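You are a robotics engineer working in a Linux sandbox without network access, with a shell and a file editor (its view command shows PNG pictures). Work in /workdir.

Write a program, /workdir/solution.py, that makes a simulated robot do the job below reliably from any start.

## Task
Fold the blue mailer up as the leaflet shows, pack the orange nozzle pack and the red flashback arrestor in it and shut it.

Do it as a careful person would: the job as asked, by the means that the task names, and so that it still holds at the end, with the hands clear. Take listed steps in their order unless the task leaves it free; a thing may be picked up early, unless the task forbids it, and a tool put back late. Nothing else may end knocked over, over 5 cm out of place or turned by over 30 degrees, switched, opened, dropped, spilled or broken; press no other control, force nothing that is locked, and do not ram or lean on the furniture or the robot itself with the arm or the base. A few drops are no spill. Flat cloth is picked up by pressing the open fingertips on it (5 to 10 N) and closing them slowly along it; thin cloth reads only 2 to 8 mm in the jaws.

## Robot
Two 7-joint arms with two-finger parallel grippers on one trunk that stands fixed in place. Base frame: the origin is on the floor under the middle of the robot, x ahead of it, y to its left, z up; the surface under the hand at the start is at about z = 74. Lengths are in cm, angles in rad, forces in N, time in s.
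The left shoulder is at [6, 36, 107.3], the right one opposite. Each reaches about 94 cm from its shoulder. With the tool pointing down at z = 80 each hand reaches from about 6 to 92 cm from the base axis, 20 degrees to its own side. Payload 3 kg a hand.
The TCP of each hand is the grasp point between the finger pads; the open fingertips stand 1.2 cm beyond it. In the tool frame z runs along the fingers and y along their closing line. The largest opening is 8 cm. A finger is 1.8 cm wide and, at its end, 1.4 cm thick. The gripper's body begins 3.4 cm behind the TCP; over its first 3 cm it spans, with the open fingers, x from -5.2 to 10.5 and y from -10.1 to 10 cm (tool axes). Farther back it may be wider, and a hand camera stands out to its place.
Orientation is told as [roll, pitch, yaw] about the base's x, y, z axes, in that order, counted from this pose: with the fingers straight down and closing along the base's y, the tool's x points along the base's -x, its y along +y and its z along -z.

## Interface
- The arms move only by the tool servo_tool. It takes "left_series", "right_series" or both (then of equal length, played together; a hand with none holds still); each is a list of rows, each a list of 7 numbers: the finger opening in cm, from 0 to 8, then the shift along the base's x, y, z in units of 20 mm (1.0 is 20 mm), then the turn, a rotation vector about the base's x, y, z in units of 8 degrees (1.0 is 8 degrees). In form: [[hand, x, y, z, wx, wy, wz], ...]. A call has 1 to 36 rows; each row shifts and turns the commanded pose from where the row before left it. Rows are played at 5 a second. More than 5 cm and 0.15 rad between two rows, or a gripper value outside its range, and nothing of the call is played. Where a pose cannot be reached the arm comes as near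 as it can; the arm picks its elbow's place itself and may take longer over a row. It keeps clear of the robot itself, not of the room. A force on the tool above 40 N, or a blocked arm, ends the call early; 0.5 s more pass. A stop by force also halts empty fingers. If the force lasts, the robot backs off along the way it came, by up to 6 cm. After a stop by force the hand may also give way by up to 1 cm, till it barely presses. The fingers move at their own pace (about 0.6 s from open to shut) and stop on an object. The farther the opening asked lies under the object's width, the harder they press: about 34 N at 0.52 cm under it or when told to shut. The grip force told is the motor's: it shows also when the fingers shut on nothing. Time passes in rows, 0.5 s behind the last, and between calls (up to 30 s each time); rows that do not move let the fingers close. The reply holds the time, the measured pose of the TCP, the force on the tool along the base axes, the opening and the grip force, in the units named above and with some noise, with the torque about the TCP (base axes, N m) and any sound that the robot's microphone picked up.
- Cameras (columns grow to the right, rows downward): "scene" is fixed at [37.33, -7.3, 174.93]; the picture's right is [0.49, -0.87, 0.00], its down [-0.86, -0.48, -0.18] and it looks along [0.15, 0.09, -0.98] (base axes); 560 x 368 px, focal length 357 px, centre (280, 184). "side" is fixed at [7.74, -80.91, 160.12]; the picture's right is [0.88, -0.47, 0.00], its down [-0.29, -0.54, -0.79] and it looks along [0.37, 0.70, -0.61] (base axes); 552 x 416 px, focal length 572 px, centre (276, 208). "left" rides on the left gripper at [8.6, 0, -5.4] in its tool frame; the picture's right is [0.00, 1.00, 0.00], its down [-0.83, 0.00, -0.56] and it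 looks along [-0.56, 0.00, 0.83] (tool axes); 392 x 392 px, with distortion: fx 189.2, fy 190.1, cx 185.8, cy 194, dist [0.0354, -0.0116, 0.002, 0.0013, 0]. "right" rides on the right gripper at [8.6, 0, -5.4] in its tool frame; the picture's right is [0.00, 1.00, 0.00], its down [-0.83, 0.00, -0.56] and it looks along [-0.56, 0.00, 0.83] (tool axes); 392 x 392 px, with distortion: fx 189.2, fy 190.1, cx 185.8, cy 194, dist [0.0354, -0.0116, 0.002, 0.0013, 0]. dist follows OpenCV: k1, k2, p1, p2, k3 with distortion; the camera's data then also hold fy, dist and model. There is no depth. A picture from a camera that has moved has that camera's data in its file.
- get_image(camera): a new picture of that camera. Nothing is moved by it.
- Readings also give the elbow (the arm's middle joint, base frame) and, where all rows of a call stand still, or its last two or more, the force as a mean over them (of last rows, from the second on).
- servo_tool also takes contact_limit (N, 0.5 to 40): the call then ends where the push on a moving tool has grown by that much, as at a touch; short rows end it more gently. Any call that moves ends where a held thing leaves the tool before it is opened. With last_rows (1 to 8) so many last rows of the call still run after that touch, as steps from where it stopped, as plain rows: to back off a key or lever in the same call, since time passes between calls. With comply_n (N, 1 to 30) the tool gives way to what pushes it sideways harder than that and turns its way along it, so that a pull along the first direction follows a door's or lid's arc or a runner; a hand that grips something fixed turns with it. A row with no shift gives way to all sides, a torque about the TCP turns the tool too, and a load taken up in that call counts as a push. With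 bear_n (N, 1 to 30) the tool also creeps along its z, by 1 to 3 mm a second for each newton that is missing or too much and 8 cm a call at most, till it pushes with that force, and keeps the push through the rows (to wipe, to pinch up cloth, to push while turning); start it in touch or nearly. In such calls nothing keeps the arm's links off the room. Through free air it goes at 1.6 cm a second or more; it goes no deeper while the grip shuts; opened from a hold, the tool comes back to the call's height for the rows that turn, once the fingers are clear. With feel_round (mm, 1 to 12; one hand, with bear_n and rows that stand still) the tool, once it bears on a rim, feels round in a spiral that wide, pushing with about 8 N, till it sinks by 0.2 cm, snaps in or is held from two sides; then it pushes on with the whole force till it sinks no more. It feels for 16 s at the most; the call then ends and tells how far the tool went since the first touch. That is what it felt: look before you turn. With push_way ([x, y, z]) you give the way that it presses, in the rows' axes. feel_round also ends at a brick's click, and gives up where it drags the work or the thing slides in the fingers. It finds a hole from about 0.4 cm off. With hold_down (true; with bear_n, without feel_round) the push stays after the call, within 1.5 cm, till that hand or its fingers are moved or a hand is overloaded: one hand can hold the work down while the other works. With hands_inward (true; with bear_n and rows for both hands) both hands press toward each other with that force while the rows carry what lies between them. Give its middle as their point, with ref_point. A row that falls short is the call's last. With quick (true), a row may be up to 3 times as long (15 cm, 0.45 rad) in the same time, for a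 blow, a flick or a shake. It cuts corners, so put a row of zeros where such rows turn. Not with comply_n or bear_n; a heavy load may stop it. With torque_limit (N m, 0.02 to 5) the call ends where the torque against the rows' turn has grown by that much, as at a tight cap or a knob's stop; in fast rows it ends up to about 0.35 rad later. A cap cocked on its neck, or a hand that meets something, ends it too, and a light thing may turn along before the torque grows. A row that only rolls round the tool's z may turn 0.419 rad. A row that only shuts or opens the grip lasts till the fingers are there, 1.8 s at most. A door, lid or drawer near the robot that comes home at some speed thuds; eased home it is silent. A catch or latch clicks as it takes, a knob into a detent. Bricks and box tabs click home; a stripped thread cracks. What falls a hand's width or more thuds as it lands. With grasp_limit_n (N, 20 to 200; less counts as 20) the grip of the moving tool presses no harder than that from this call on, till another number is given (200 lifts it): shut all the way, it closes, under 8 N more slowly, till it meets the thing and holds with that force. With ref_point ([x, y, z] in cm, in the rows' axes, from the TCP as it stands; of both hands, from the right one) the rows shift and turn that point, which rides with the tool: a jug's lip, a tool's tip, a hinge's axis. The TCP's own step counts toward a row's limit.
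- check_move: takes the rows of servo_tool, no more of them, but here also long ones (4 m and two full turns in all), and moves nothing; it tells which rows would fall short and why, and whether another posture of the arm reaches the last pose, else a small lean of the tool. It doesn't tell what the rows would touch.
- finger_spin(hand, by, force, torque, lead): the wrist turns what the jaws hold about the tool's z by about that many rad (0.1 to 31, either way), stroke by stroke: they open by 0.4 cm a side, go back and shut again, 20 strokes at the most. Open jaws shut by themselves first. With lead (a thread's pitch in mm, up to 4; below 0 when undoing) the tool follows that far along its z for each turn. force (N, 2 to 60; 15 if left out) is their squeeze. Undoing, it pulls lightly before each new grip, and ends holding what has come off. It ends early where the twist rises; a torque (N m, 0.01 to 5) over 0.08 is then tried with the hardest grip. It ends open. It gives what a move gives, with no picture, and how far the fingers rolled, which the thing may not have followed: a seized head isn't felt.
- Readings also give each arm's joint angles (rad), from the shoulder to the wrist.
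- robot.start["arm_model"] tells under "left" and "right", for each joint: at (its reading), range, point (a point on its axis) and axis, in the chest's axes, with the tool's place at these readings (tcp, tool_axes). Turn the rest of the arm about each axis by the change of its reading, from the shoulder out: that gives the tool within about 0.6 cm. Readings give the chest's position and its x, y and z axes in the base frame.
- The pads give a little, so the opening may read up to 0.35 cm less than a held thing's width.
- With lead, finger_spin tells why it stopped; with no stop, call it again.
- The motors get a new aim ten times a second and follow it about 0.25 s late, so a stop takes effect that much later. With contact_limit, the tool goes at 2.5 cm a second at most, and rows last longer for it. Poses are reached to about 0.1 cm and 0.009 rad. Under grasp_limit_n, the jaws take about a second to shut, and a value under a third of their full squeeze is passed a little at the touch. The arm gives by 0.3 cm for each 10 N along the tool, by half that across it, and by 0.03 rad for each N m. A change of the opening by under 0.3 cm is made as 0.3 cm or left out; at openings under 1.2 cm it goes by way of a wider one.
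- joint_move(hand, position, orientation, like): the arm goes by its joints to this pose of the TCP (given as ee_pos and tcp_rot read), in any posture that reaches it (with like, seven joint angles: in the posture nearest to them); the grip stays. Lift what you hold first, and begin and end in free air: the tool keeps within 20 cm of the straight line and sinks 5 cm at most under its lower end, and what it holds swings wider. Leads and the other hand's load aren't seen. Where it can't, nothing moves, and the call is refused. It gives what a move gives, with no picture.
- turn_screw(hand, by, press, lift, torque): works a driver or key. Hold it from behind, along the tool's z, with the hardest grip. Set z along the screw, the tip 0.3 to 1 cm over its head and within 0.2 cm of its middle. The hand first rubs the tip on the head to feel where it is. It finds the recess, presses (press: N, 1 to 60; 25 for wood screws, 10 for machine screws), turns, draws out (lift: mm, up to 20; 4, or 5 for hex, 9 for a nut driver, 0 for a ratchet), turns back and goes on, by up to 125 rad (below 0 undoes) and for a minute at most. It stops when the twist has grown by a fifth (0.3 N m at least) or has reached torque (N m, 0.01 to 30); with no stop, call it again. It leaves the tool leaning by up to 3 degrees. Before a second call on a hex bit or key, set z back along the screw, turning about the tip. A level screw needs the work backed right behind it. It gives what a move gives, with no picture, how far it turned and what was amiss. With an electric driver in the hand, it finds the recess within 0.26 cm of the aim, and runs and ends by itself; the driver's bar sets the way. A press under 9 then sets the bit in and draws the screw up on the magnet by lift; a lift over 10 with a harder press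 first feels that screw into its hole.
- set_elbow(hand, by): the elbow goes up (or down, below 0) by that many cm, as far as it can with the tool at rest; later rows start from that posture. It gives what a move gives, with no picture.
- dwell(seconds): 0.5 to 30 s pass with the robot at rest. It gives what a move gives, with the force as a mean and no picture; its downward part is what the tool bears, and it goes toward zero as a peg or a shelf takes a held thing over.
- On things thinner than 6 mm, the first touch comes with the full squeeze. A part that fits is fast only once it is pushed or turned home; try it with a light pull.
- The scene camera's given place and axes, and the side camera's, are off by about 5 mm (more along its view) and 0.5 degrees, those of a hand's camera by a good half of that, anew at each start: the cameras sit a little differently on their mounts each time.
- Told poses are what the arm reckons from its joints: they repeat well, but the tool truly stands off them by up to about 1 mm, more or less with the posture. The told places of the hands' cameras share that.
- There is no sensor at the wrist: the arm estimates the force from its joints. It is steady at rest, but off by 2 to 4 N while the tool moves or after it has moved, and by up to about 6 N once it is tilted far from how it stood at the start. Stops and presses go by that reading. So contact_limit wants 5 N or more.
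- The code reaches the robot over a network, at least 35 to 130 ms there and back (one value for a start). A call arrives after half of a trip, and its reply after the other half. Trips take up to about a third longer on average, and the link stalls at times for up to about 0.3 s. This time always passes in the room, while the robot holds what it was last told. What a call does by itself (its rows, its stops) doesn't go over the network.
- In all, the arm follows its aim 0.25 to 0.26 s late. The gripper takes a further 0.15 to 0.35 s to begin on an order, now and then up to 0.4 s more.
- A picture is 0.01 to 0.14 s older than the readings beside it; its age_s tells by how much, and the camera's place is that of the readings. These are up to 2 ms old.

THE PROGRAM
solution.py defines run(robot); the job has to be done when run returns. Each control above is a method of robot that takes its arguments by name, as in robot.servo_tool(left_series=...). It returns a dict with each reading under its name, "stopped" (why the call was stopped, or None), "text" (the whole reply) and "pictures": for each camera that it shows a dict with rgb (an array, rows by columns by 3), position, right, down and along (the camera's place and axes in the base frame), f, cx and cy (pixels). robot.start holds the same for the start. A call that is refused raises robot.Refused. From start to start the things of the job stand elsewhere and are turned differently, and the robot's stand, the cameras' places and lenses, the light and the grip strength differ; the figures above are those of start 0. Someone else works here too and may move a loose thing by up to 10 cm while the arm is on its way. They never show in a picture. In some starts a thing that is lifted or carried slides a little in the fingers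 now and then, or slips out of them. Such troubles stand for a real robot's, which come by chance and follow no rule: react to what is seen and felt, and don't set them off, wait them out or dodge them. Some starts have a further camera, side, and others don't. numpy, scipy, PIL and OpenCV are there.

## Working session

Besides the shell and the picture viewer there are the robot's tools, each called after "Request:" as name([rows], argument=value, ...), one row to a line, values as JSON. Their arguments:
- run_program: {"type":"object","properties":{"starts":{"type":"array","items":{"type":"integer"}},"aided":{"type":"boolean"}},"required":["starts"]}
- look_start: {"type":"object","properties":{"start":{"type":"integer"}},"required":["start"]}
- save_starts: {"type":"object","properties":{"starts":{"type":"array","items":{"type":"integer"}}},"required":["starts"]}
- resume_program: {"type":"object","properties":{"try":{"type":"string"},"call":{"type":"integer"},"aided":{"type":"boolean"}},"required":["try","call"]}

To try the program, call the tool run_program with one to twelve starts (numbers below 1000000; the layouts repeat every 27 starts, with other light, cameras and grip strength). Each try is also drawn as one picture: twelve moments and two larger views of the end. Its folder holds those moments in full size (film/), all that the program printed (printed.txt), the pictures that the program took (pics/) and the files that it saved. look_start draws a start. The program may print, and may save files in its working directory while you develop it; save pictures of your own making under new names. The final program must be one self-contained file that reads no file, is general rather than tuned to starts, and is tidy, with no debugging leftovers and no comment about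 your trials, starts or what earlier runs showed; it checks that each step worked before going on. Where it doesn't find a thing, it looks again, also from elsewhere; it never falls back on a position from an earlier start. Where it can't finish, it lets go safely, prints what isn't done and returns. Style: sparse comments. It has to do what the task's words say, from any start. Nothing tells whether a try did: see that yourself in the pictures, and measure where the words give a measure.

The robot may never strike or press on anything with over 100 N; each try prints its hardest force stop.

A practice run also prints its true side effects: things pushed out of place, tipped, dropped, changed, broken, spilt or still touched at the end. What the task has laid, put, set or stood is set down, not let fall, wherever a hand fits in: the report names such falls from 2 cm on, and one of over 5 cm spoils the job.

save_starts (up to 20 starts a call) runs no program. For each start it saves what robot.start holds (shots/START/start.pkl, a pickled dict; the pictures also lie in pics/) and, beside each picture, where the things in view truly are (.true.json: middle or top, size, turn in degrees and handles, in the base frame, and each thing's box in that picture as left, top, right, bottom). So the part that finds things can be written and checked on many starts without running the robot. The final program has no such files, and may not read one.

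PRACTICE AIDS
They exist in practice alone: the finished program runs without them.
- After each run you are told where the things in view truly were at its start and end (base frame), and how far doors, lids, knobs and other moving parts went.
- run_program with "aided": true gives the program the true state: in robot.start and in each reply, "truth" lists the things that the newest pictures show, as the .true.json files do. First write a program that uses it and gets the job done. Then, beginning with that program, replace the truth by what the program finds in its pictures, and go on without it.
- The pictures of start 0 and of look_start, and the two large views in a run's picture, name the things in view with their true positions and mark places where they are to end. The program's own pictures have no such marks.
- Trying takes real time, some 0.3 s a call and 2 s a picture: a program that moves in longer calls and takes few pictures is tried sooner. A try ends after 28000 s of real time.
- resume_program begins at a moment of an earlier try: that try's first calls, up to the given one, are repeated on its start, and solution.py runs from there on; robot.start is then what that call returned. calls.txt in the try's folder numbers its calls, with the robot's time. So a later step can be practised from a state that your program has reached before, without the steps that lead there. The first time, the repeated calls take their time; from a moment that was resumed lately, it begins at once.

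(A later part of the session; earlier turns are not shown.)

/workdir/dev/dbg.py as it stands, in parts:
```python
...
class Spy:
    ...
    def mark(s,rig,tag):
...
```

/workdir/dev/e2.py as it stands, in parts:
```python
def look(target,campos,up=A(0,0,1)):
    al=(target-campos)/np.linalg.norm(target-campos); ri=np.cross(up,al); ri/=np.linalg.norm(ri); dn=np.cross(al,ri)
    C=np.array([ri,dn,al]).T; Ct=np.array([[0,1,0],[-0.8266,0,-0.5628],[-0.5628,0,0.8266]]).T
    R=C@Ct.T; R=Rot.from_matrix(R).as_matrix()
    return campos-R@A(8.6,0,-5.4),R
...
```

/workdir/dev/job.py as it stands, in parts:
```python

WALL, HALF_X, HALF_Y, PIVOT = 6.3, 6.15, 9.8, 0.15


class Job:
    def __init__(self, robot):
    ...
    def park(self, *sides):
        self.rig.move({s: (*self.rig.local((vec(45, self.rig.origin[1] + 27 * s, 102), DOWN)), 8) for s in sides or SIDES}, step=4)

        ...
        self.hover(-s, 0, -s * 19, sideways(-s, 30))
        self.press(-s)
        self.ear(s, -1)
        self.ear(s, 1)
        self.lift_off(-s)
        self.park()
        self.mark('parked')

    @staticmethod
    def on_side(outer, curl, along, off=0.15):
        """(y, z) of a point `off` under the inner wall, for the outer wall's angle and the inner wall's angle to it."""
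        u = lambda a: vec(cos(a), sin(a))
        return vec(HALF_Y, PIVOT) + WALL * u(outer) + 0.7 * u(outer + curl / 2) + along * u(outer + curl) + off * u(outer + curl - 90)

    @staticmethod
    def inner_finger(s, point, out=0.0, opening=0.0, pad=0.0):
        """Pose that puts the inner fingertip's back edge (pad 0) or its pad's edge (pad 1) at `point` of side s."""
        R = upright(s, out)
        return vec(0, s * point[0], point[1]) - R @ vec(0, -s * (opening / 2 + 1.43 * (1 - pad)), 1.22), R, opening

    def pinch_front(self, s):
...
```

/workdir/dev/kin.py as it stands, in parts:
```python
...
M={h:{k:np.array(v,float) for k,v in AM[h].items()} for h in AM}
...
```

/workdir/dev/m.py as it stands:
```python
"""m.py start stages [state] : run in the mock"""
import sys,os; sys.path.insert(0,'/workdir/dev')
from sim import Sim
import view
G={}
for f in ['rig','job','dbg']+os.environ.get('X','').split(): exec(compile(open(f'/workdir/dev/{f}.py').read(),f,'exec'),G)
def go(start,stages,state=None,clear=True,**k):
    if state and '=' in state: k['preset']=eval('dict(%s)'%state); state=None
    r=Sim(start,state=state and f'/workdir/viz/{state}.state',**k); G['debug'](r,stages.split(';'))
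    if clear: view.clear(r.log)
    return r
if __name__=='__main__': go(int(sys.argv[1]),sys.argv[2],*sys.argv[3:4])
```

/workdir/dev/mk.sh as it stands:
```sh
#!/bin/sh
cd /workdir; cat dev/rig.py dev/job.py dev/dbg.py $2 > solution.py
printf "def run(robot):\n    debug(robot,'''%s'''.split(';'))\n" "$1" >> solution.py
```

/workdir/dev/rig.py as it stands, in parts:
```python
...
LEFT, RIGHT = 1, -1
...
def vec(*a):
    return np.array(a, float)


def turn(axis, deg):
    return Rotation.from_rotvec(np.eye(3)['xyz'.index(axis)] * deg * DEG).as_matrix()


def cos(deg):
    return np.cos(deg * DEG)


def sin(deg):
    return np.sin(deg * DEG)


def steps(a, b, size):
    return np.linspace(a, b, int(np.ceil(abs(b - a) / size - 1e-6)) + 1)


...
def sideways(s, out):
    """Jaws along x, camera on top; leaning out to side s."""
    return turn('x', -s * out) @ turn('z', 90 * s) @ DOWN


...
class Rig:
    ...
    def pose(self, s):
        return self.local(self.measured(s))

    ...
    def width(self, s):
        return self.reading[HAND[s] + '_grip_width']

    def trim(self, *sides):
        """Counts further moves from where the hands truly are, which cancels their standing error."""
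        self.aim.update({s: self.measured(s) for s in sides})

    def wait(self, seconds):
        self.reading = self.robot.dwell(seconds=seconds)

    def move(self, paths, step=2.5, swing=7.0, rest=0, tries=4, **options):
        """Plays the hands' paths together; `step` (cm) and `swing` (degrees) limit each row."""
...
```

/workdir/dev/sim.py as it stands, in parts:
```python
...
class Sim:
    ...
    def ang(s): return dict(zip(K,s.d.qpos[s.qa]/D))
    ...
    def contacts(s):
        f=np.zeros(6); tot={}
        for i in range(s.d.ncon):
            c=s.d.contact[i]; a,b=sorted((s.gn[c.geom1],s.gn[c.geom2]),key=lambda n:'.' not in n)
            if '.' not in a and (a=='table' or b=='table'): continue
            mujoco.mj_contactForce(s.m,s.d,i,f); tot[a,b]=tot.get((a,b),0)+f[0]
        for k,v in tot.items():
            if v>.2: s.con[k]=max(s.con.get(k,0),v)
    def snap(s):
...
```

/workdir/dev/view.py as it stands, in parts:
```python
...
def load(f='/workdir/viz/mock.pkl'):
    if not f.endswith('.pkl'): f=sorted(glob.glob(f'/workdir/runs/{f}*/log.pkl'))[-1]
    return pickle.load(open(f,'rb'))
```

View /workdir/viz/b.png

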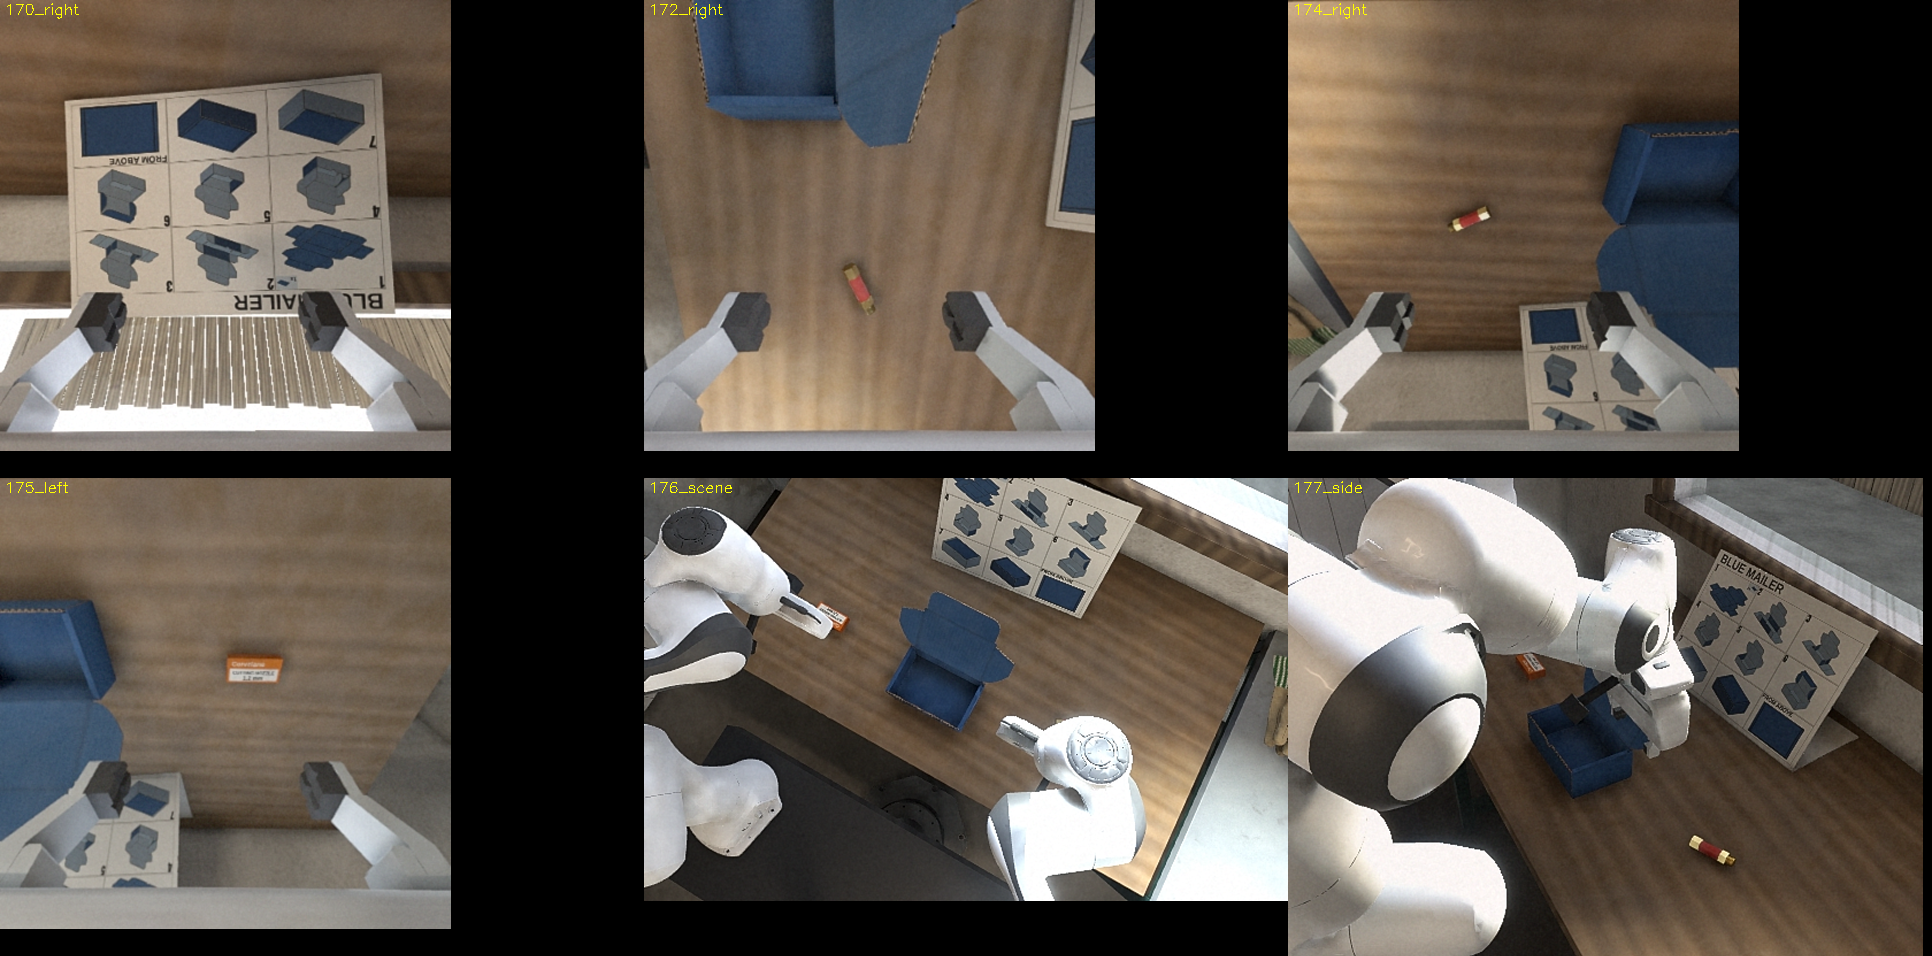

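View /workdir/viz/c.png

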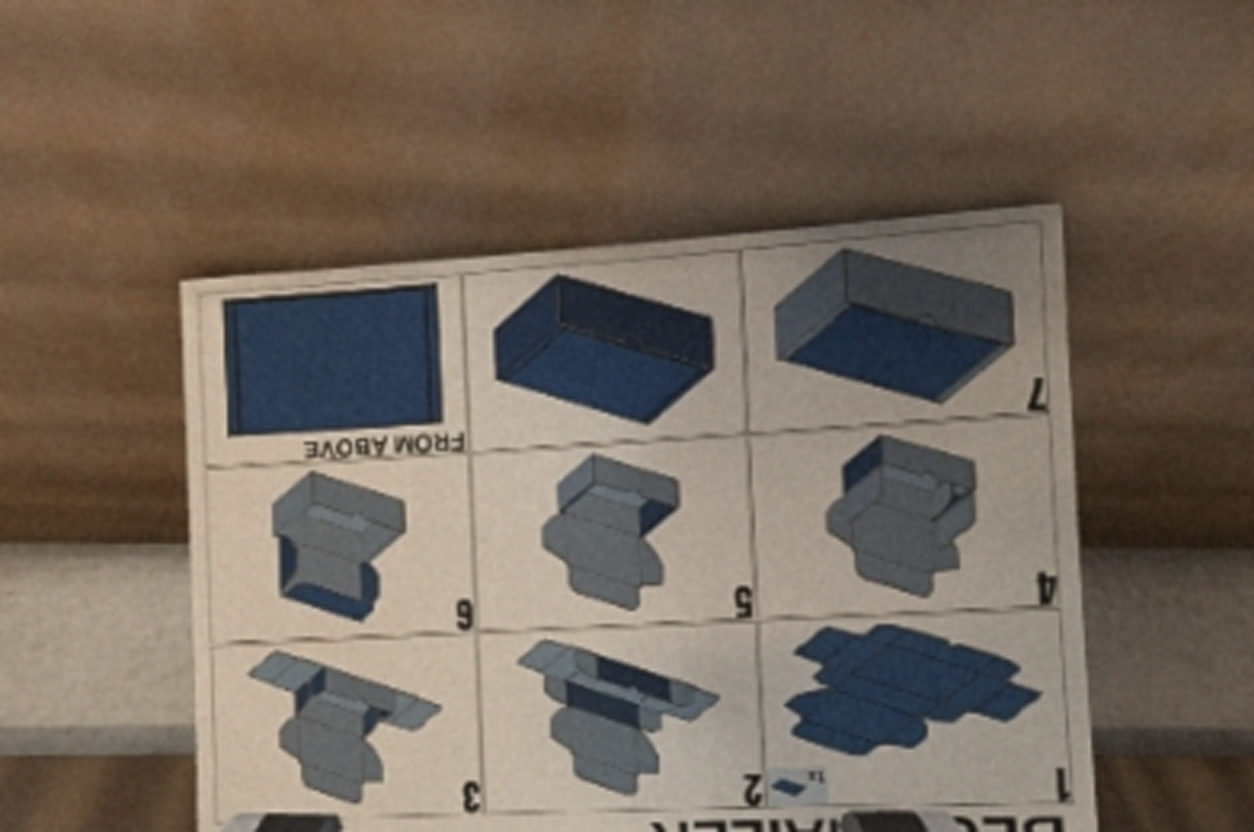

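```bash
cd /workdir; cat >> dev/job.py <<'E'
    @staticmethod
    def on_lid(lid, p, R=None, opening=None):
        """Carries a pose that is given for an upright lid over to a lid at this angle to the table."""
        Q = turn('y', 90 - lid)
        return LID_HINGE + Q @ (p - LID_HINGE), None if R is None else Q @ R, opening

    def wing_grip(self, s, lid, a=0.0, back=0.0, opening=None):
        Q, hinge = turn('z', s * a), vec(HALF_X, s * LID_Y, 13.75)
        R = Q @ sideways(s, 55)
        return self.on_lid(lid, hinge + Q @ vec(0, 3.9 * s, 0) - back * R[:, 2], R, opening)

    def tuck_grip(self, s, lid, a=0.0, back=0.0, opening=None):
        Q = turn('y', -a)
        R = Q @ sideways(s, 62)
        return self.on_lid(lid, LID_HINGE + vec(0, 6.2 * s, LID) + Q @ vec(0, 0, 4.2) - back * R[:, 2], R, opening)

    def wing_sweep(self, s, lid, a):
        r = np.interp(a, (20, 90, 130), (4.4, 3.8, 3.0))
        pad = -r * sin(a) + 0.15 * cos(a) + 1.43 * np.interp(a, (80, 110), (1, 0))
        opening = np.interp(a, (50, 80), (0, 1)) * max(np.interp(a, (80, 120), (0.5, 0.15)) - pad, 0)
        y = LID_Y + r * cos(a) + 0.15 * sin(a) + 1.36
        return self.on_lid(lid, vec(HALF_X + pad + opening / 2, s * y, 13.6), sideways(s, 80), opening)

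    def grip(self, s, pose, opening=5):
        rig = self.rig
        p, R, _ = pose(back=6)
        rig.move({s: [(p + vec(0, 3 * s, 4), R, opening), (p,)]}, step=4, rest=1)
        rig.trim(s)
        rig.move({s: pose()}, step=1.5)
        rig.move({s: (None, None, 0)}, rest=4)
        self.mark('grip %.2f' % rig.width(s))

    def fold_tuck(self, s, lid, goal=108):
        rig = self.rig
        self.grip(s, lambda **k: self.tuck_grip(s, lid, **k), 4)
        rig.move({s: [self.tuck_grip(s, lid, a) for a in steps(0, goal, 6)]}, step=1.2, rest=1)
        self.mark('T over')
        rig.wait(3)
        rig.move({s: [self.tuck_grip(s, lid, a) for a in steps(goal, 60, 7)]})
        rig.move({s: (None, None, 3)}, rest=3)
        rig.move({s: [self.tuck_grip(s, lid, 60, 6), self.tuck_grip(s, lid, 20, 10)]})
        self.mark('T free')

    def fold_wing(self, s, lid, goal=84):
        """Twists the gripped wing to set its crease, then squeezes it flat on the lid, and keeps that hold."""
        rig = self.rig
        rig.move({s: [self.wing_grip(s, lid, a) for a in steps(0, goal, 6)]}, step=1.2, rest=1)
        self.mark('W twisted')
        rig.wait(3)
        rig.move({s: [self.wing_grip(s, lid, a) for a in steps(goal, 45, 7)]})
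        rig.move({s: (None, None, 3)}, rest=3)
        p, R, _ = self.wing_sweep(s, lid, 15)
        rig.move({s: [self.wing_grip(s, lid, 45, 5.5), (p + vec(-1, 5 * s, 0), R, 0), (p + vec(0, 3 * s, 0),), (p,)]}, rest=1)
        rig.trim(s)
        self.mark('W behind')
        rig.move({s: [self.wing_sweep(s, lid, a) for a in steps(15, 160, 10)]}, step=0.6, rest=2)
        self.mark('W over')
        rig.move({s: (self.wing_sweep(s, lid, 172)[0], None, 0)}, rest=4)
        self.mark('W shut %.2f' % rig.width(s))

    def free_wing(self, s, lid):
        path = [self.wing_sweep(s, lid, a) for a in steps(160, 80, 10)]
        self.rig.move({s: path + [(path[-1][0] + vec(0, 6 * s, 0),)]}, step=1)
        self.mark('W free')

    def flaps(self):
        rig = self.rig
        self.look()
        rest, lid = self.ang['B'] + self.ang['Lid'], 85
        self.grip(RIGHT, lambda **k: self.wing_grip(RIGHT, rest, **k))
        rig.move({RIGHT: [self.wing_grip(RIGHT, a) for a in steps(rest, lid, 5)]}, step=1)
        self.mark('L upright')
        self.fold_tuck(LEFT, lid)
        self.grip(LEFT, lambda **k: self.wing_grip(LEFT, lid, **k), 4)
        self.fold_wing(LEFT, lid)
        self.fold_wing(RIGHT, lid)
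        rig.wait(3)
        self.free_wing(LEFT, lid)
        rig.move({RIGHT: [self.wing_sweep(RIGHT, a, 172)[:2] for a in steps(lid, 58, 5)]}, step=1)
        self.free_wing(RIGHT, 58)
        self.park()
        self.mark('parked')
E
python3 - <<'E'
s=open('/workdir/dev/job.py').read()
s=s.replace("6.15, 9.8, 0.15\n","6.15, 9.8, 0.15\nLID, LID_Y, TUCK = 11.9, 8.7, 5.7\nLID_HINGE = vec(HALF_X, 0, PIVOT + WALL)\n").replace("\n\n\n    @staticmethod\n    def on_lid","\n\n    @staticmethod\n    def on_lid")
open('/workdir/dev/job.py','w').write(s)
s=open('/workdir/dev/m.py').read()
s=s.replace("    if state and '='","    if state=='box': state='B=90,F=90,Lid=-36,'+','.join(c+k+'=90' for c in 'lr' for k in('O','T','I','Fe','Be'))\n    if state and '='")
open('/workdir/dev/m.py','w').write(s)
E
dev/mm 0 'park;flaps' box
```

```text
  NOTE a click
== done park calls 1
[4] grip 0.28 F=87 B=87 Lid=-36 lFe=90 lBe=90 lO=90 lT=90 lI=90 rFe=90 rBe=90 rO=90 rT=90 rI=90 @47.4,7.9,0.1 y-0 || lO|lBe=0.7 lO|lFe=0.2 lT|lBe=3 lT|lFe=0.6 r.tip+|rW=24 r.tip-|rW=24 rO|rBe=0.7 rO|rFe=0.4 rT|rBe=3 rT|r
[5] L upright B=92 Lid=-8 @47.7,7.8,0.1 y0 t1 || floor|lBe=0.9 floor|rBe=0.9 lO|lBe=0.3 lO|lFe=0.7 lT|lBe=0.3 lT|lFe=0.6 r.tip+|rW=23 r.tip-|rW=24 rO|rBe=0.7 rO|rFe=0.7 rT|rBe=0.3 rT|rFe=0.6
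[8] grip 0.28  @47.7,7.7,0.0 y0 || floor|lBe=1.1 floor|rBe=0.9 l.tip+|T=18 l.tip-|T=19 lO|lBe=0.8 lO|lFe=0.5 lT|lFe=0.7 r.tip+|rW=23 r.tip-|rW=23 rO|rBe=0.9 rO|rFe=0.7 rT|rFe=0.6
[9] T over T=108 @47.7,7.5,0.0 y0 || floor|lBe=1.5 floor|rBe=1.5 l.tip+|T=20 l.tip-|T=22 lO|lBe=0.6 lO|lFe=0.4 lT|lFe=0.3 r.tip+|rW=26 r.tip-|rW=26 rO|rBe=0.8 rO|rFe=0.6 rT|rFe=0.5
[13] T free T=57 @47.8,7.5,0.0 y0 || floor|lBe=2.0 floor|rBe=2.0 l.tip+|T=19 l.tip-|T=20 lO|lBe=0.8 lO|lFe=0.5 lT|lFe=0.7 r.tip+|rW=23 r.tip-|rW=22 rO|rBe=0.7 rO|rFe=0.4 rT|rFe=0.4
[16] grip 0.27  @47.7,7.4,0.0 y0 || floor|lBe=1.0 floor|rBe=1.0 l.tip+|lW=22 l.tip-|lW=21 lO|lBe=0.6 lO|lFe=0.4 lT|lFe=0.5 r.tip+|rW=23 r.tip-|rW=23 rO|rBe=1.2 rO|rFe=0.5 rT|rFe=1.7
[17] W twisted le-0.07,-0.29,0.13 re0.03,0.20,0.03 B=90 Lid=-5 lW=85 @47.7,7.7,0.0 y-1 || floor|lBe=0.5 floor|rBe=0.6 l.tip+|lW=24 l.tip-|lW=20 lO|lBe=0.8 lO|lFe=0.2 lT|lFe=0.8 r.tip+|rW=22 r.tip-|rW=22 rO|rBe=0.5 rO|rFe
[21] W behind B=92 Lid=-7 lW=44 @47.8,7.3,0.0 y-1 || floor|lBe=0.6 floor|rBe=0.7 l.tip+|lW=24 l.tip-|lW=19 lO|lBe=0.8 lO|lFe=0.4 lT|lFe=0.4 r.tip+|rW=21 r.tip-|rW=21 rO|rBe=0.8 rO|rFe=0.4 rT|rFe=0.6
[22] W over le-0.01,0.29,0.01 re0.02,-0.28,0.02 lW=141 @47.7,6.8,0.0 y0 || floor|lBe=0.9 floor|rBe=0.9 l.tip+|lW=6 l.tip-|Lid=6 lO|lBe=0.9 lO|lFe=0.4 lT|lFe=1.5 r.tip+|rW=22 r.tip-|rW=22 rO|rBe=1.0 rO|rFe=0.4 rT|rFe=1.5
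[23] W shut 0.29 lW=179 @47.6,6.7,0.0 y1 || l.tip+|Lid=10 l.tip+|lW=14 l.tip-|Lid=20 l.tip-|lW=0.7 lO|lBe=0.8 lO|lFe=0.4 lT|lFe=1.3 r.tip+|rW=19 r.tip-|rW=18 rO|rBe=0.7 rO|rFe=0.4 rT|rFe=1.2
[24] W twisted le-0.02,0.68,-0.00 re0.04,-0.69,0.01 rW=82 @47.2,7.4,0.0 y-2 || floor|lBe=0.5 floor|rBe=0.5 l.tip+|Lid=12 l.tip+|lW=11 l.tip-|Lid=19 l.tip-|lW=5 lO|lBe=0.9 lO|lFe=0.3 lT|lFe=1.0 r.tip+|rW=28 r.tip-|rW=18 r
[28] W behind rW=42 @47.4,6.5,0.0 y-0 || l.tip+|Lid=12 l.tip+|lW=10 l.tip-|Lid=17 l.tip-|lW=5 lO|lBe=0.3 r.body|rW=0.9 r.tip+|rW=28 r.tip-|rW=16 rO|rBe=0.3 rO|rFe=0.3
[29] W over le0.04,0.13,-0.01 re-0.05,-0.12,0.01 rW=166 @47.5,6.6,0.0 y0 || l.tip+|Lid=16 l.tip+|lW=11 l.tip-|Lid=18 l.tip-|lW=7 lO|lBe=0.3 lT|lFe=0.5 r.tip+|Lid=1.5 r.tip-|rW=7 rO|rBe=0.4 rO|rFe=0.3 rT|rFe=0.6
[30] W shut 0.29 rW=180 @47.4,6.7,0.0 y0 || l.tip+|Lid=10 l.tip+|lW=9 l.tip-|Lid=17 l.tip-|lW=2.3 r.tip+|Lid=13 r.tip+|rW=7 r.tip-|Lid=9 r.tip-|rW=12
[32] W free lW=97 @47.5,6.9,0.0 y0 || l.tip+|Lid=10 l.tip+|lW=9 l.tip-|Lid=17 l.tip-|lW=2.1 lO|lBe=0.3 lT|lFe=0.3 r.tip+|Lid=13 r.tip+|rW=7 r.tip-|Lid=8 r.tip-|rW=11
[34] W free B=87 Lid=-28 rW=97 @50.0,3.3,0.0 y-16 || lO|lBe=0.5 lO|lFe=0.3 lT|lBe=0.6 r.tip+|Lid=14 r.tip+|rW=6 r.tip-|Lid=9 r.tip-|rW=11 rO|rBe=0.3 rO|rFe=0.4 rT|rBe=0.3 rT|rFe=0.3
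[35] parked F=87 B=87 Lid=-28 T=57 lFe=90 lBe=90 lO=90 lT=90 lI=90 lW=97 rFe=90 rBe=90 rO=90 rT=90 rI=90 rW=97 || lO|lBe=0.3 lT|lBe=0.5 r.tip+|rW=0.3 rO|rBe=0.2 rT|rBe=0.5
== done flaps calls 35
  clr W twisted J|l5=0.0 J|r5=0.0
  clr W behind J|l5=0.0 J|r5=0.0
```

```bash
cd /workdir; python3 - <<'E'
s=open('/workdir/dev/job.py').read()
old=s[s.index("    def free_wing"):s.index("    def flaps")]
new='''    def free_wing(self, s, lid):
        p, R, _ = self.wing_sweep(s, 90, 172)
        path = [self.on_lid(lid, vec(HALF_X + 0.15 + 0.06 * g - g / 2, p[1], p[2]), R, g) for g in steps(1.4, 7.4, 0.6)]
        self.rig.move({s: path + [(path[-1][0] + vec(0, 7 * s, 0),)]}, step=1)
        self.mark('W free')

'''
s=s.replace(old,new);open('/workdir/dev/job.py','w').write(s)
s=open('/workdir/dev/sim.py').read()
s=s.replace("            if v>.2: s.con","            if v>(.2 if '.' in k[0] else 4): s.con")
open('/workdir/dev/sim.py','w').write(s)
E
dev/mm 0 'park;flaps' box | tail -12; sh dev/mk.sh 'flaps'
```

```text
[22] W over le-0.01,0.29,0.01 re0.02,-0.28,0.02 lW=141 @47.7,6.8,0.0 y0 || l.tip+|lW=6 l.tip-|Lid=6 r.tip+|rW=22 r.tip-|rW=22
[23] W shut 0.29 lW=179 @47.6,6.7,0.0 y1 || l.tip+|Lid=10 l.tip+|lW=14 l.tip-|Lid=20 l.tip-|lW=0.7 r.tip+|rW=19 r.tip-|rW=18
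[24] W twisted le-0.02,0.68,-0.00 re0.04,-0.69,0.01 rW=82 @47.2,7.4,0.0 y-2 || l.tip+|Lid=12 l.tip+|lW=11 l.tip-|Lid=19 l.tip-|lW=5 r.tip+|rW=28 r.tip-|rW=18
[28] W behind rW=42 @47.4,6.5,0.0 y-0 || l.tip+|Lid=12 l.tip+|lW=10 l.tip-|Lid=17 l.tip-|lW=5 r.body|rW=0.9 r.tip+|rW=28 r.tip-|rW=16
[29] W over le0.04,0.13,-0.01 re-0.05,-0.12,0.01 rW=166 @47.5,6.6,0.0 y0 || l.tip+|Lid=16 l.tip+|lW=11 l.tip-|Lid=18 l.tip-|lW=7 r.tip+|Lid=1.5 r.tip-|rW=7
[30] W shut 0.29 rW=180 @47.4,6.7,0.0 y0 || l.tip+|Lid=10 l.tip+|lW=9 l.tip-|Lid=17 l.tip-|lW=2.3 r.tip+|Lid=13 r.tip+|rW=7 r.tip-|Lid=9 r.tip-|rW=12
[32] W free lW=97 @47.5,6.9,0.0 y0 || l.tip+|Lid=10 l.tip+|lW=9 l.tip-|Lid=17 l.tip-|lW=2.1 r.tip+|Lid=13 r.tip+|rW=7 r.tip-|Lid=8 r.tip-|rW=12
[34] W free B=87 Lid=-27 rW=97 @47.4,8.0,0.0 y3 || r.tip+|Lid=14 r.tip+|rW=7 r.tip-|Lid=9 r.tip-|rW=12
[35] parked F=87 B=87 Lid=-27 T=57 lFe=90 lBe=90 lO=90 lT=90 lI=90 lW=97 rFe=90 rBe=90 rO=90 rT=90 rI=90 rW=97 || 
== done flaps calls 35
  clr W twisted J|l5=0.0 J|r5=0.0
  clr W behind J|l5=0.0 J|r5=0.0
```

Request:
resume_program(try="042_start0", call=125, aided=true)

```text
start 0: the program crashed; ended at 345 s after 0 calls; force stops 0; side effects: none; picture: runs/044_start0/film.png
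truly, at the start (base frame, cm): blue mailer middle [47.5, 8.0, 74.1], turned -90.0 degrees; orange nozzle pack middle [52.2, 41.3, 74.9], turned 89.0 degrees; blue mailer inside top [47.9, 8.0, 74.3], turned -90.0 degrees; red flashback arrestor middle [57.6, -24.7, 75.0], turned -64.0 degrees; blue mailer left inner wall middle [47.5, 27.9, 74.1], turned to 0.0 degrees (shut 90.0, open 0.0); blue mailer left wall top middle [47.5, 24.5, 74.1], turned to 0.0 degrees (shut 90.0, open 0.0); blue mailer right wall top middle [47.5, -8.5, 74.1], turned to 0.0 degrees (shut 90.0, open 0.0); blue mailer right outer wall middle [47.5, -5.0, 74.1], turned to 0.0 degrees (shut 90.0, open 0.0); blue mailer right inner wall middle [47.5, -11.9, 74.1], turned to 0.0 degrees (shut 90.0, open 0.0); blue mailer left outer wall middle [47.5, 21.0, 74.1], turned to 0.0 degrees (shut 90.0, open 0.0); blue mailer left front ear middle [38.3, 20.3, 74.1], turned to -0.0 degrees (shut 90.0, open 0.0); blue mailer right back ear middle [56.7, -4.2, 74.1], turned to 0.0 degrees (shut 90.0, open 0.0); blue mailer right front ear middle [38.3, -4.2, 74.1], turned to -0.0 degrees (shut 90.0, open 0.0); blue mailer left back ear middle [56.7, 20.3, 74.1], turned to 0.0 degrees (shut 90.0, open 0.0); blue mailer back wall middle [56.8, 8.0, 74.1], turned to -0.0 degrees (shut 90.0, open 0.0); blue mailer front wall middle [38.2, 8.0, 74.1], turned to 0.0 degrees (shut 90.0, open 0.0)
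truly, at the end (base frame, cm): blue mailer middle [48.6, 8.1, 74.1], turned -89.0 degrees; orange nozzle pack middle [52.2, 41.3, 74.9], turned 89.0 degrees; blue mailer inside top [49.0, 8.1, 74.3], turned -89.0 degrees; red flashback arrestor middle [57.6, -24.7, 75.0], turned -64.0 degrees; blue mailer left lid wing middle [58.1, 19.3, 85.4], turned to -0.5 degrees (shut 90.0, open 0.0); blue mailer right lid wing middle [58.5, -2.8, 85.5], turned to -0.0 degrees (shut 90.0, open 0.0); blue mailer left wall top middle [48.4, 17.6, 80.5], turned to 88.9 degrees (shut 90.0, open 0.0); blue mailer right wall top middle [48.7, -1.4, 80.5], turned to 89.3 degrees (shut 90.0, open 0.0); blue mailer left outer wall middle [48.4, 17.9, 77.3], turned to 89.6 degrees (shut 90.0, open 0.0); blue mailer left front ear middle [45.0, 17.5, 77.2], turned to 89.5 degrees (shut 90.0, open 0.0); blue mailer right outer wall middle [48.7, -1.8, 77.3], turned to 89.6 degrees (shut 90.0, open 0.0); blue mailer right front ear middle [45.3, -1.5, 77.2], turned to 89.7 degrees (shut 90.0, open 0.0); blue mailer left inner wall middle [48.4, 17.2, 77.4], turned to 90.5 degrees (shut 90.0, open 0.0); blue mailer right inner wall middle [48.7, -1.1, 77.4], turned to 90.1 degrees (shut 90.0, open 0.0); blue mailer tuck flap middle [63.3, 8.3, 92.6], turned to 0.0 degrees (shut 90.0, open 0.0); blue mailer lid middle [58.2, 8.2, 85.4], turned to -33.9 degrees (shut 90.0, open 0.0)
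truly, parts that move: blue mailer left inner wall turns from 90 (shut) to 0 (open) degrees: 0 at the start, 0 to 90.5 on the way, 90.5 at the end; blue mailer left wall top turns from 90 (shut) to 0 (open) degrees: 0 at the start, 0 to 88.9 on the way, 88.9 at the end; blue mailer right wall top turns from 90 (shut) to 0 (open) degrees: 0 at the start, 0 to 89.3 on the way, 89.3 at the end; blue mailer right outer wall turns from 90 (shut) to 0 (open) degrees: 0 at the start, 0 to 89.6 on the way, 89.6 at the end; blue mailer right inner wall turns from 90 (shut) to 0 (open) degrees: 0 at the start, 0 to 90.1 on the way, 90.1 at the end; blue mailer left outer wall turns from 90 (shut) to 0 (open) degrees: 0 at the start, 0 to 89.6 on the way, 89.6 at the end; blue mailer left front ear turns from 90 (shut) to 0 (open) degrees: -0 at the start, -0 to 89.5 on the way, 89.5 at the end; blue mailer right back ear turns from 90 (shut) to 0 (open) degrees: 0 at the start, 0 to 0 on the way, 0 at the end
Traceback (most recent call last):
  File "solution.py", line 542, in run
    debug(robot,'''flaps'''.split(';'))
    ~~~~~^^^^^^^^^^^^^^^^^^^^^^^^^^^^^^
  File "solution.py", line 534, in debug
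    eval('job.'+st) if '(' in st else getattr(job,st)()
                                      ~~~~~~~~~~~~~~~^^
  File "solution.py", line 471, in flaps
    rest, lid = self.ang['B'] + self.ang['Lid'], 85
                ~~~~~~~~^^^^^
KeyError: 'B'
```

```bash
cd /workdir; sed -i "s/self.ang\['B'\] + self.ang\['Lid'\]/89 + self.ang['Lid']/" dev/job.py; sh dev/mk.sh 'flaps'
```

```text
(no output)
```

Request:
resume_program(try="042_start0", call=125, aided=true)

```text
start 0: the program ran to its end; ended at 410 s after 23 calls; force stops 0; side effects: mailer lid is still touched; mailer right dust is still touched; mailer left dust is still touched; picture: runs/045_start0/film.png
truly, at the start (base frame, cm): blue mailer middle [47.5, 8.0, 74.1], turned -90.0 degrees; orange nozzle pack middle [52.2, 41.3, 74.9], turned 89.0 degrees; blue mailer inside top [47.9, 8.0, 74.3], turned -90.0 degrees; red flashback arrestor middle [57.6, -24.7, 75.0], turned -64.0 degrees; blue mailer left inner wall middle [47.5, 27.9, 74.1], turned to 0.0 degrees (shut 90.0, open 0.0); blue mailer left wall top middle [47.5, 24.5, 74.1], turned to 0.0 degrees (shut 90.0, open 0.0); blue mailer right wall top middle [47.5, -8.5, 74.1], turned to 0.0 degrees (shut 90.0, open 0.0); blue mailer right outer wall middle [47.5, -5.0, 74.1], turned to 0.0 degrees (shut 90.0, open 0.0); blue mailer right inner wall middle [47.5, -11.9, 74.1], turned to 0.0 degrees (shut 90.0, open 0.0); blue mailer left outer wall middle [47.5, 21.0, 74.1], turned to 0.0 degrees (shut 90.0, open 0.0); blue mailer left front ear middle [38.3, 20.3, 74.1], turned to -0.0 degrees (shut 90.0, open 0.0); blue mailer right back ear middle [56.7, -4.2, 74.1], turned to 0.0 degrees (shut 90.0,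 open 0.0); blue mailer right front ear middle [38.3, -4.2, 74.1], turned to -0.0 degrees (shut 90.0, open 0.0); blue mailer left back ear middle [56.7, 20.3, 74.1], turned to 0.0 degrees (shut 90.0, open 0.0); blue mailer back wall middle [56.8, 8.0, 74.1], turned to -0.0 degrees (shut 90.0, open 0.0); blue mailer front wall middle [38.2, 8.0, 74.1], turned to 0.0 degrees (shut 90.0, open 0.0)
truly, at the end (base frame, cm): blue mailer middle [48.7, 7.9, 74.2], turned -88.0 degrees; orange nozzle pack middle [52.2, 41.3, 74.9], turned 89.0 degrees; blue mailer inside top [49.1, 7.9, 74.3], turned -88.0 degrees; red flashback arrestor middle [57.6, -24.7, 75.0], turned -64.0 degrees; blue mailer left lid wing middle [54.7, 14.4, 86.6], turned to 172.0 degrees (shut 90.0, open 0.0); blue mailer right lid wing middle [53.9, -2.4, 86.7], turned to 43.4 degrees (shut 90.0, open 0.0); blue mailer lid middle [55.2, 8.0, 86.5], turned to -6.5 degrees (shut 90.0, open 0.0); blue mailer right wall top middle [48.9, -1.7, 80.5], turned to 89.2 degrees (shut 90.0, open 0.0); blue mailer tuck flap middle [53.5, 7.9, 94.0], turned to 60.1 degrees (shut 90.0, open 0.0); blue mailer left wall top middle [48.4, 17.4, 80.5], turned to 88.8 degrees (shut 90.0, open 0.0); blue mailer right outer wall middle [48.9, -2.0, 77.3], turned to 89.6 degrees (shut 90.0, open 0.0); blue mailer right inner wall middle [48.9, -1.3, 77.4], turned to 90.2 degrees (shut 90.0, open 0.0); blue mailer left inner wall middle [48.4, 17.0, 77.4], turned to 90.6 degrees (shut 90.0, open 0.0); blue mailer left outer wall middle [48.4, 17.7, 77.4], turned to 89.6 degrees (shut 90.0, open 0.0); blue mailer back wall middle [54.7, 8.0, 77.4], turned to 91.2 degrees (shut 90.0, open 0.0); blue mailer right front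 ear middle [45.5, -1.7, 77.2], turned to 89.5 degrees (shut 90.0, open 0.0)
truly, parts that move: blue mailer left inner wall turns from 90 (shut) to 0 (open) degrees: 0 at the start, 0 to 90.6 on the way, 90.6 at the end; blue mailer left wall top turns from 90 (shut) to 0 (open) degrees: 0 at the start, 0 to 88.9 on the way, 88.8 at the end; blue mailer right wall top turns from 90 (shut) to 0 (open) degrees: 0 at the start, 0 to 89.3 on the way, 89.2 at the end; blue mailer right outer wall turns from 90 (shut) to 0 (open) degrees: 0 at the start, 0 to 89.6 on the way, 89.6 at the end; blue mailer right inner wall turns from 90 (shut) to 0 (open) degrees: 0 at the start, 0 to 90.2 on the way, 90.2 at the end; blue mailer left outer wall turns from 90 (shut) to 0 (open) degrees: 0 at the start, 0 to 89.6 on the way, 89.6 at the end; blue mailer left front ear turns from 90 (shut) to 0 (open) degrees: -0 at the start, -0 to 89.5 on the way, 89.5 at the end; blue mailer right back ear turns from 90 (shut) to 0 (open) degrees: 0 at the start, 0 to 0 on the way, 0 at the end
[3] grip 0.24 F=90 B=89 Lid=-34 lFe=90? lO=90? lT=89 lI=90 rFe=90 rO=90 rT=89 rI=90 @48.6,8.1,-0.1 y1
[4] L upright B=91 Lid=-6 @48.9,8.2,0.0 y0
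[7] grip 0.28  @48.7,8.1,0.0 y1
[8] T over T=108 @48.8,8.0,-0.1 y1
[12] T free T=60 @48.7,8.0,0.0 y1
[15] grip 0.28 
[16] W twisted lW=84 @48.8,8.1,0.0 y1
[20] W behind lW=45 @48.9,8.1,0.0 y0
[21] W over lW=158 @48.8,7.9,0.0 y1
[22] W shut 0.56 lW=172 @48.7,7.9,0.0 y2
  NOTE right hand out of reach, approached as far as the arm can: row 9 (row 9: joint 1, 5 at its end (1 is at the shoulder); short by 0.4 cm and 0.105 rad)
[23] TROUBLE rW=43
TROUBLE a pose was out of reach
```

```bash
cd /workdir; cat dev/kin.py dev/chk.py; python3 - <<'E'
import sys; sys.path.insert(0,'dev')
import view,numpy as np
from kin import M
np.set_printoptions(precision=2,suppress=True,linewidth=200)
for h in M: print(h,M[h]['range'].T)
log=view.load('045')
for e in log[::2]: print(e['tag'],e['q']['left'],e['q']['right'])
E
```

```text
import numpy as np, pickle
from scipy.spatial.transform import Rotation as Rot
ST=pickle.load(open('/workdir/shots/0/start.pkl','rb')); AM=ST['arm_model']; CH=np.array([0,0,107.3])
def rod(a,t):
    K=np.array([[0,-a[2],a[1]],[a[2],0,-a[0]],[-a[1],a[0],0]]); return np.eye(3)+np.sin(t)*K+(1-np.cos(t))*K@K
M={h:{k:np.array(v,float) for k,v in AM[h].items()} for h in AM}
for h in M: M[h]['axis']/=np.linalg.norm(M[h]['axis'],axis=1)[:,None]
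def fk(h,q):
    m=M[h]; R=np.eye(3); t=np.zeros(3); P=[];Ax=[];T=[]
    for i in range(7):
        p=R@m['point'][i]+t; a=R@m['axis'][i]; P.append(p+CH); Ax.append(a)
        Ri=rod(a,q[i]-m['at'][i]); R=Ri@R; t=Ri@(t-p)+p; T.append((R,t+CH))
    return R@m['tcp']+t+CH, R@m['tool_axes'].T, np.array(P), np.array(Ax), T
def ik(h,p,R,q0,it=60,pull=0.0):
    q=np.array(q0,float); lo,hi=M[h]['range'].T; mid=(lo+hi)/2
    for _ in range(it):
        pc,Rc,P,Ax,_T=fk(h,q)
        e=np.r_[(p-pc)/30,Rot.from_matrix(R@Rc.T).as_rotvec()]
        if np.linalg.norm(e)<3e-4: break
        J=np.vstack([np.cross(Ax,pc-P).T/30,Ax.T])
        w=np.clip(np.minimum(q-lo,hi-q)/0.4,0.03,1); 
        dq=w*(J.T@np.linalg.solve((J*w)@J.T+1e-4*np.eye(6),e))
        n=np.abs(dq).max(); q=np.clip(q+dq*min(1,0.3/n),lo,hi)
    pc,Rc,P,Ax,_T=fk(h,q)
    return q,np.linalg.norm(p-pc)+30*np.linalg.norm(Rot.from_matrix(R@Rc.T).as_rotvec())
import sys; sys.path.insert(0,'/workdir/dev'); sys.path.insert(0,'/workdir')
from geo import *
import geo
from lib import R0,rx,ry,rz,A,tipz
QH={'left':np.array([0.061,-0.51,0.042,2.649,0.024,1.002,0.084]),'right':np.array([-0.061,-0.51,-0.042,2.649,-0.024,1.002,-0.084])}
def reach(h,p,R,q0=None,n=10):
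    q=QH[h] if q0 is None else q0; p0,Ra=fk(h,q)[:2]; rv=Rot.from_matrix(R@Ra.T).as_rotvec()
    n=max(1,int(max(np.linalg.norm(p-p0)/5,np.linalg.norm(rv)/.2)))
    for i in range(1,n+1): q,e=ik(h,p0+(p-p0)*i/n,Rot.from_rotvec(rv*i/n).as_matrix()@Ra,q,it=6 if i<n else 40)
    return q,e
def margin(h,q): lo,hi=M[h]['range'].T; m=np.minimum(q-lo,hi-q); return round(float(m.min()),2),int(m.argmin())+1
NF=lambda S:[k for k in S if 'tip' not in k]
def chk(l=None,r=None,ang={},O=(50,5),O0=None,q0=None,tag='',show=None,quiet=False,tips=False):
    O=np.array([O[0],O[1],74.]); q=dict(QH); g={'left':8,'right':8}; s=tag; res={}
    for h,P in (('left',l),('right',r)):
        if P is None: continue
        q[h],e=reach(h,O+P[0],P[1],None if q0 is None else q0[h]); g[h]=P[2]; s+=f' {h[0]}:err{e:.1f} m{margin(h,q[h])}'; res[h]=(e,margin(h,q[h])[0])
    F=frames(q,g,O,0,ang,O0); setf(F)
    aa=dists(L,Rr,6); env=dists(NF(L+Rr),['table','leaflet'],2.5); cd=dists((L+Rr) if tips else NF(L+Rr),CARD,1.0)
    f=lambda v,n:' '.join(f'{a}|{b}={x}' for x,a,b in v[:n])
    if not quiet: print(s,'AA',f(aa,2),'ENV',f(env,2),'CARD',f(cd,4))
    if show is not None:
        for eye in ((40,-25,40),(-5,0,70)) if show is True or not hasattr(show,'__len__') else show: IMS.append(render(F,O+eye,O+[0,0,4],f=520,size=(400,340))[0])
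    return q,res,aa,env,cd
IMS=[]
def save(cols=4):
    while len(IMS)%cols: IMS.append(IMS[0]*0)
    cv2.imwrite('/workdir/viz/a.png',np.vstack([np.hstack(IMS[i:i+cols]) for i in range(0,len(IMS),cols)]))
left [[-2.86 -1.73 -2.86  0.1  -2.86 -0.58 -3.65]
 [ 2.86  1.73  2.86  3.04  2.86  3.12  2.08]]
right [[-2.86 -1.73 -2.86  0.1  -2.86 -0.58 -3.65]
 [ 2.86  1.73  2.86  3.04  2.86  3.12  2.08]]
grip 0.24 [ 0.79 -0.56 -0.75  2.63 -0.45  0.99  0.38] [ 1.74 -0.94 -1.19  2.47 -0.9   1.28  1.09]
grip 0.24 [ 0.79 -0.56 -0.75  2.63 -0.45  0.99  0.38] [ 2.52 -1.08 -2.09  1.9   0.24  0.8   1.89]
L upright [ 0.79 -0.56 -0.75  2.63 -0.45  0.99  0.38] [ 2.37 -1.03 -1.96  2.26  0.15  0.28  1.57]
grip 0.28 [ 1.06  0.35 -0.99  2.25  1.5   1.38  0.82] [ 2.37 -1.03 -1.95  2.26  0.15  0.28  1.57]
T over [ 1.03  0.55 -0.84  2.63  2.44  1.87 -1.4 ] [ 2.37 -1.02 -1.96  2.27  0.15  0.28  1.57]
T free [ 1.17  0.14 -0.97  2.58  2.06  1.14 -0.53] [ 2.36 -1.03 -1.95  2.27  0.15  0.28  1.56]
T free [ 1.07 -0.09 -1.1   2.47  1.27  1.08  0.52] [ 2.36 -1.03 -1.95  2.26  0.15  0.28  1.56]
grip 0.28 [ 0.92  0.54 -0.93  2.26  1.49  1.4   0.67] [ 2.36 -1.03 -1.95  2.27  0.15  0.28  1.56]
W twisted [ 1.9   0.79 -1.24  2.44  2.84  0.26  1.26] [ 2.37 -1.03 -1.96  2.26  0.15  0.28  1.56]
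W behind [ 1.72  0.67 -1.38  2.62  2.29  1.    0.99] [ 2.37 -1.03 -1.96  2.26  0.15  0.28  1.56]
W behind [ 0.76  0.82 -0.94  2.2   1.76  1.99  0.52] [ 2.37 -1.03 -1.95  2.26  0.15  0.28  1.56]
W shut 0.56 [ 0.9   0.78 -0.91  2.23  1.87  1.89  0.56] [ 2.36 -1.03 -1.95  2.26  0.15  0.28  1.56]
```

```bash
cd /workdir; python3 - <<'E'
import sys; sys.path.insert(0,'dev')
import view,numpy as np
from kin import M
np.set_printoptions(precision=2,suppress=True,linewidth=200)
for r in ('036','037','038','042'):
    log=view.load(r); prev={h:np.zeros(7) for h in M}; last=None
    for i,e in enumerate(log):
        if r=='037' and i>26: break
        if i+1<len(log) and log[i+1]['tag']==e['tag']: continue
        o=''
        for h in M:
            if np.abs(e['q'][h]-prev[h]).max()>.45: o+=f" {h[0]}{e['q'][h]}"; prev[h]=e['q'][h]
        if o: print(r,e['tag'],o)
E
```

```text
036 height 0.25  l[0.09 0.84 0.15 1.73 1.11 0.43 1.18] r[ 0.8   0.64  0.04  2.09 -1.14  0.33  1.9 ]
036 B 56  l[0.11 0.36 0.15 2.16 1.11 0.46 1.27]
036 B under  l[-0.1   0.81  0.12  1.75  0.9   1.13  1.1 ]
036 B 135  l[-0.15  0.22  0.24  2.52  1.41  0.91  0.39]
036 B back  l[-0.13  0.55  0.15  2.    0.95  1.28  1.24]
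036 F tilt  l[-0.14 -0.12  0.19  2.65  1.16  1.15  0.89]
036 F down  l[-0.12  0.55  0.14  2.    0.95  1.28  1.24]
036 parked  l[-0.07 -0.42  0.1   2.65  0.05  0.91 -0.01] r[ 0.47 -0.3  -0.06  2.54 -0.02  0.9   0.43]
036 F under  l[ 0.1   0.44  0.17  2.48 -0.18  0.3   0.42] r[ 1.34  0.48 -0.35  2.46  2.85  0.61 -0.33]
036 parked  l[-0.08 -0.41  0.1   2.64  0.05  0.92 -0.02] r[ 0.77 -0.32 -0.35  2.53 -0.13  0.91  0.52]
037 E behind  l[-0.13  0.45  0.05  2.64  1.47  1.11  0.07] r[ 0.73  0.53 -0.23  2.3   1.52  0.56  0.68]
037 E behind  l[-0.11  0.76  0.08  1.95  1.33  1.16  0.47]
037 parked  l[ 0.01 -0.42  0.01  2.64  0.01  0.92  0.02] r[ 0.78 -0.33 -0.35  2.54 -0.15  0.91  0.53]
037 E behind  l[0.02 0.43 0.12 2.46 1.24 0.5  0.53] r[ 0.88  0.53 -0.44  2.55  1.97  1.29  0.2 ]
037 E behind  r[ 0.67  0.87 -0.45  1.86  1.83  1.34  0.56]
037 parked  l[ 0.02 -0.41  0.01  2.63  0.01  0.92  0.02] r[ 1.08 -0.38 -0.65  2.52 -0.28  0.94  0.64]
038 pinched 0.28  l[ 0.02 -0.41  0.01  2.64  0.01  0.93  0.02] r[ 1.33  0.52 -0.59  2.33  1.94  0.81  0.65]
038 S tipped  l[ 0.13  0.35 -0.18  2.49  1.13  0.65 -1.06]
038 S 140  l[ 0.61  0.36 -0.13  2.47  0.87  0.31 -0.33]
038 parked  l[ 0.72 -0.53 -0.69  2.62 -0.4   0.98  0.34] r[ 1.12 -0.39 -0.69  2.53 -0.31  0.94  0.65]
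042 pinched 0.28  l[ 1.32  0.46 -0.89  2.58  1.81  1.01  0.47] r[ 1.12 -0.39 -0.69  2.53 -0.31  0.94  0.65]
042 S tipped  r[ 2.48 -0.64 -2.26  2.53  0.32  0.13 -0.23]
042 S 137  r[ 2.85 -0.78 -2.3   2.2  -0.92  0.41  1.2 ]
042 S pinch 0.91  r[ 2.74 -1.   -2.08  2.1  -1.24  0.89  1.42]
042 parked  l[ 0.79 -0.56 -0.75  2.63 -0.45  0.99  0.38] r[ 1.74 -0.94 -1.19  2.47 -0.9   1.28  1.09]
```

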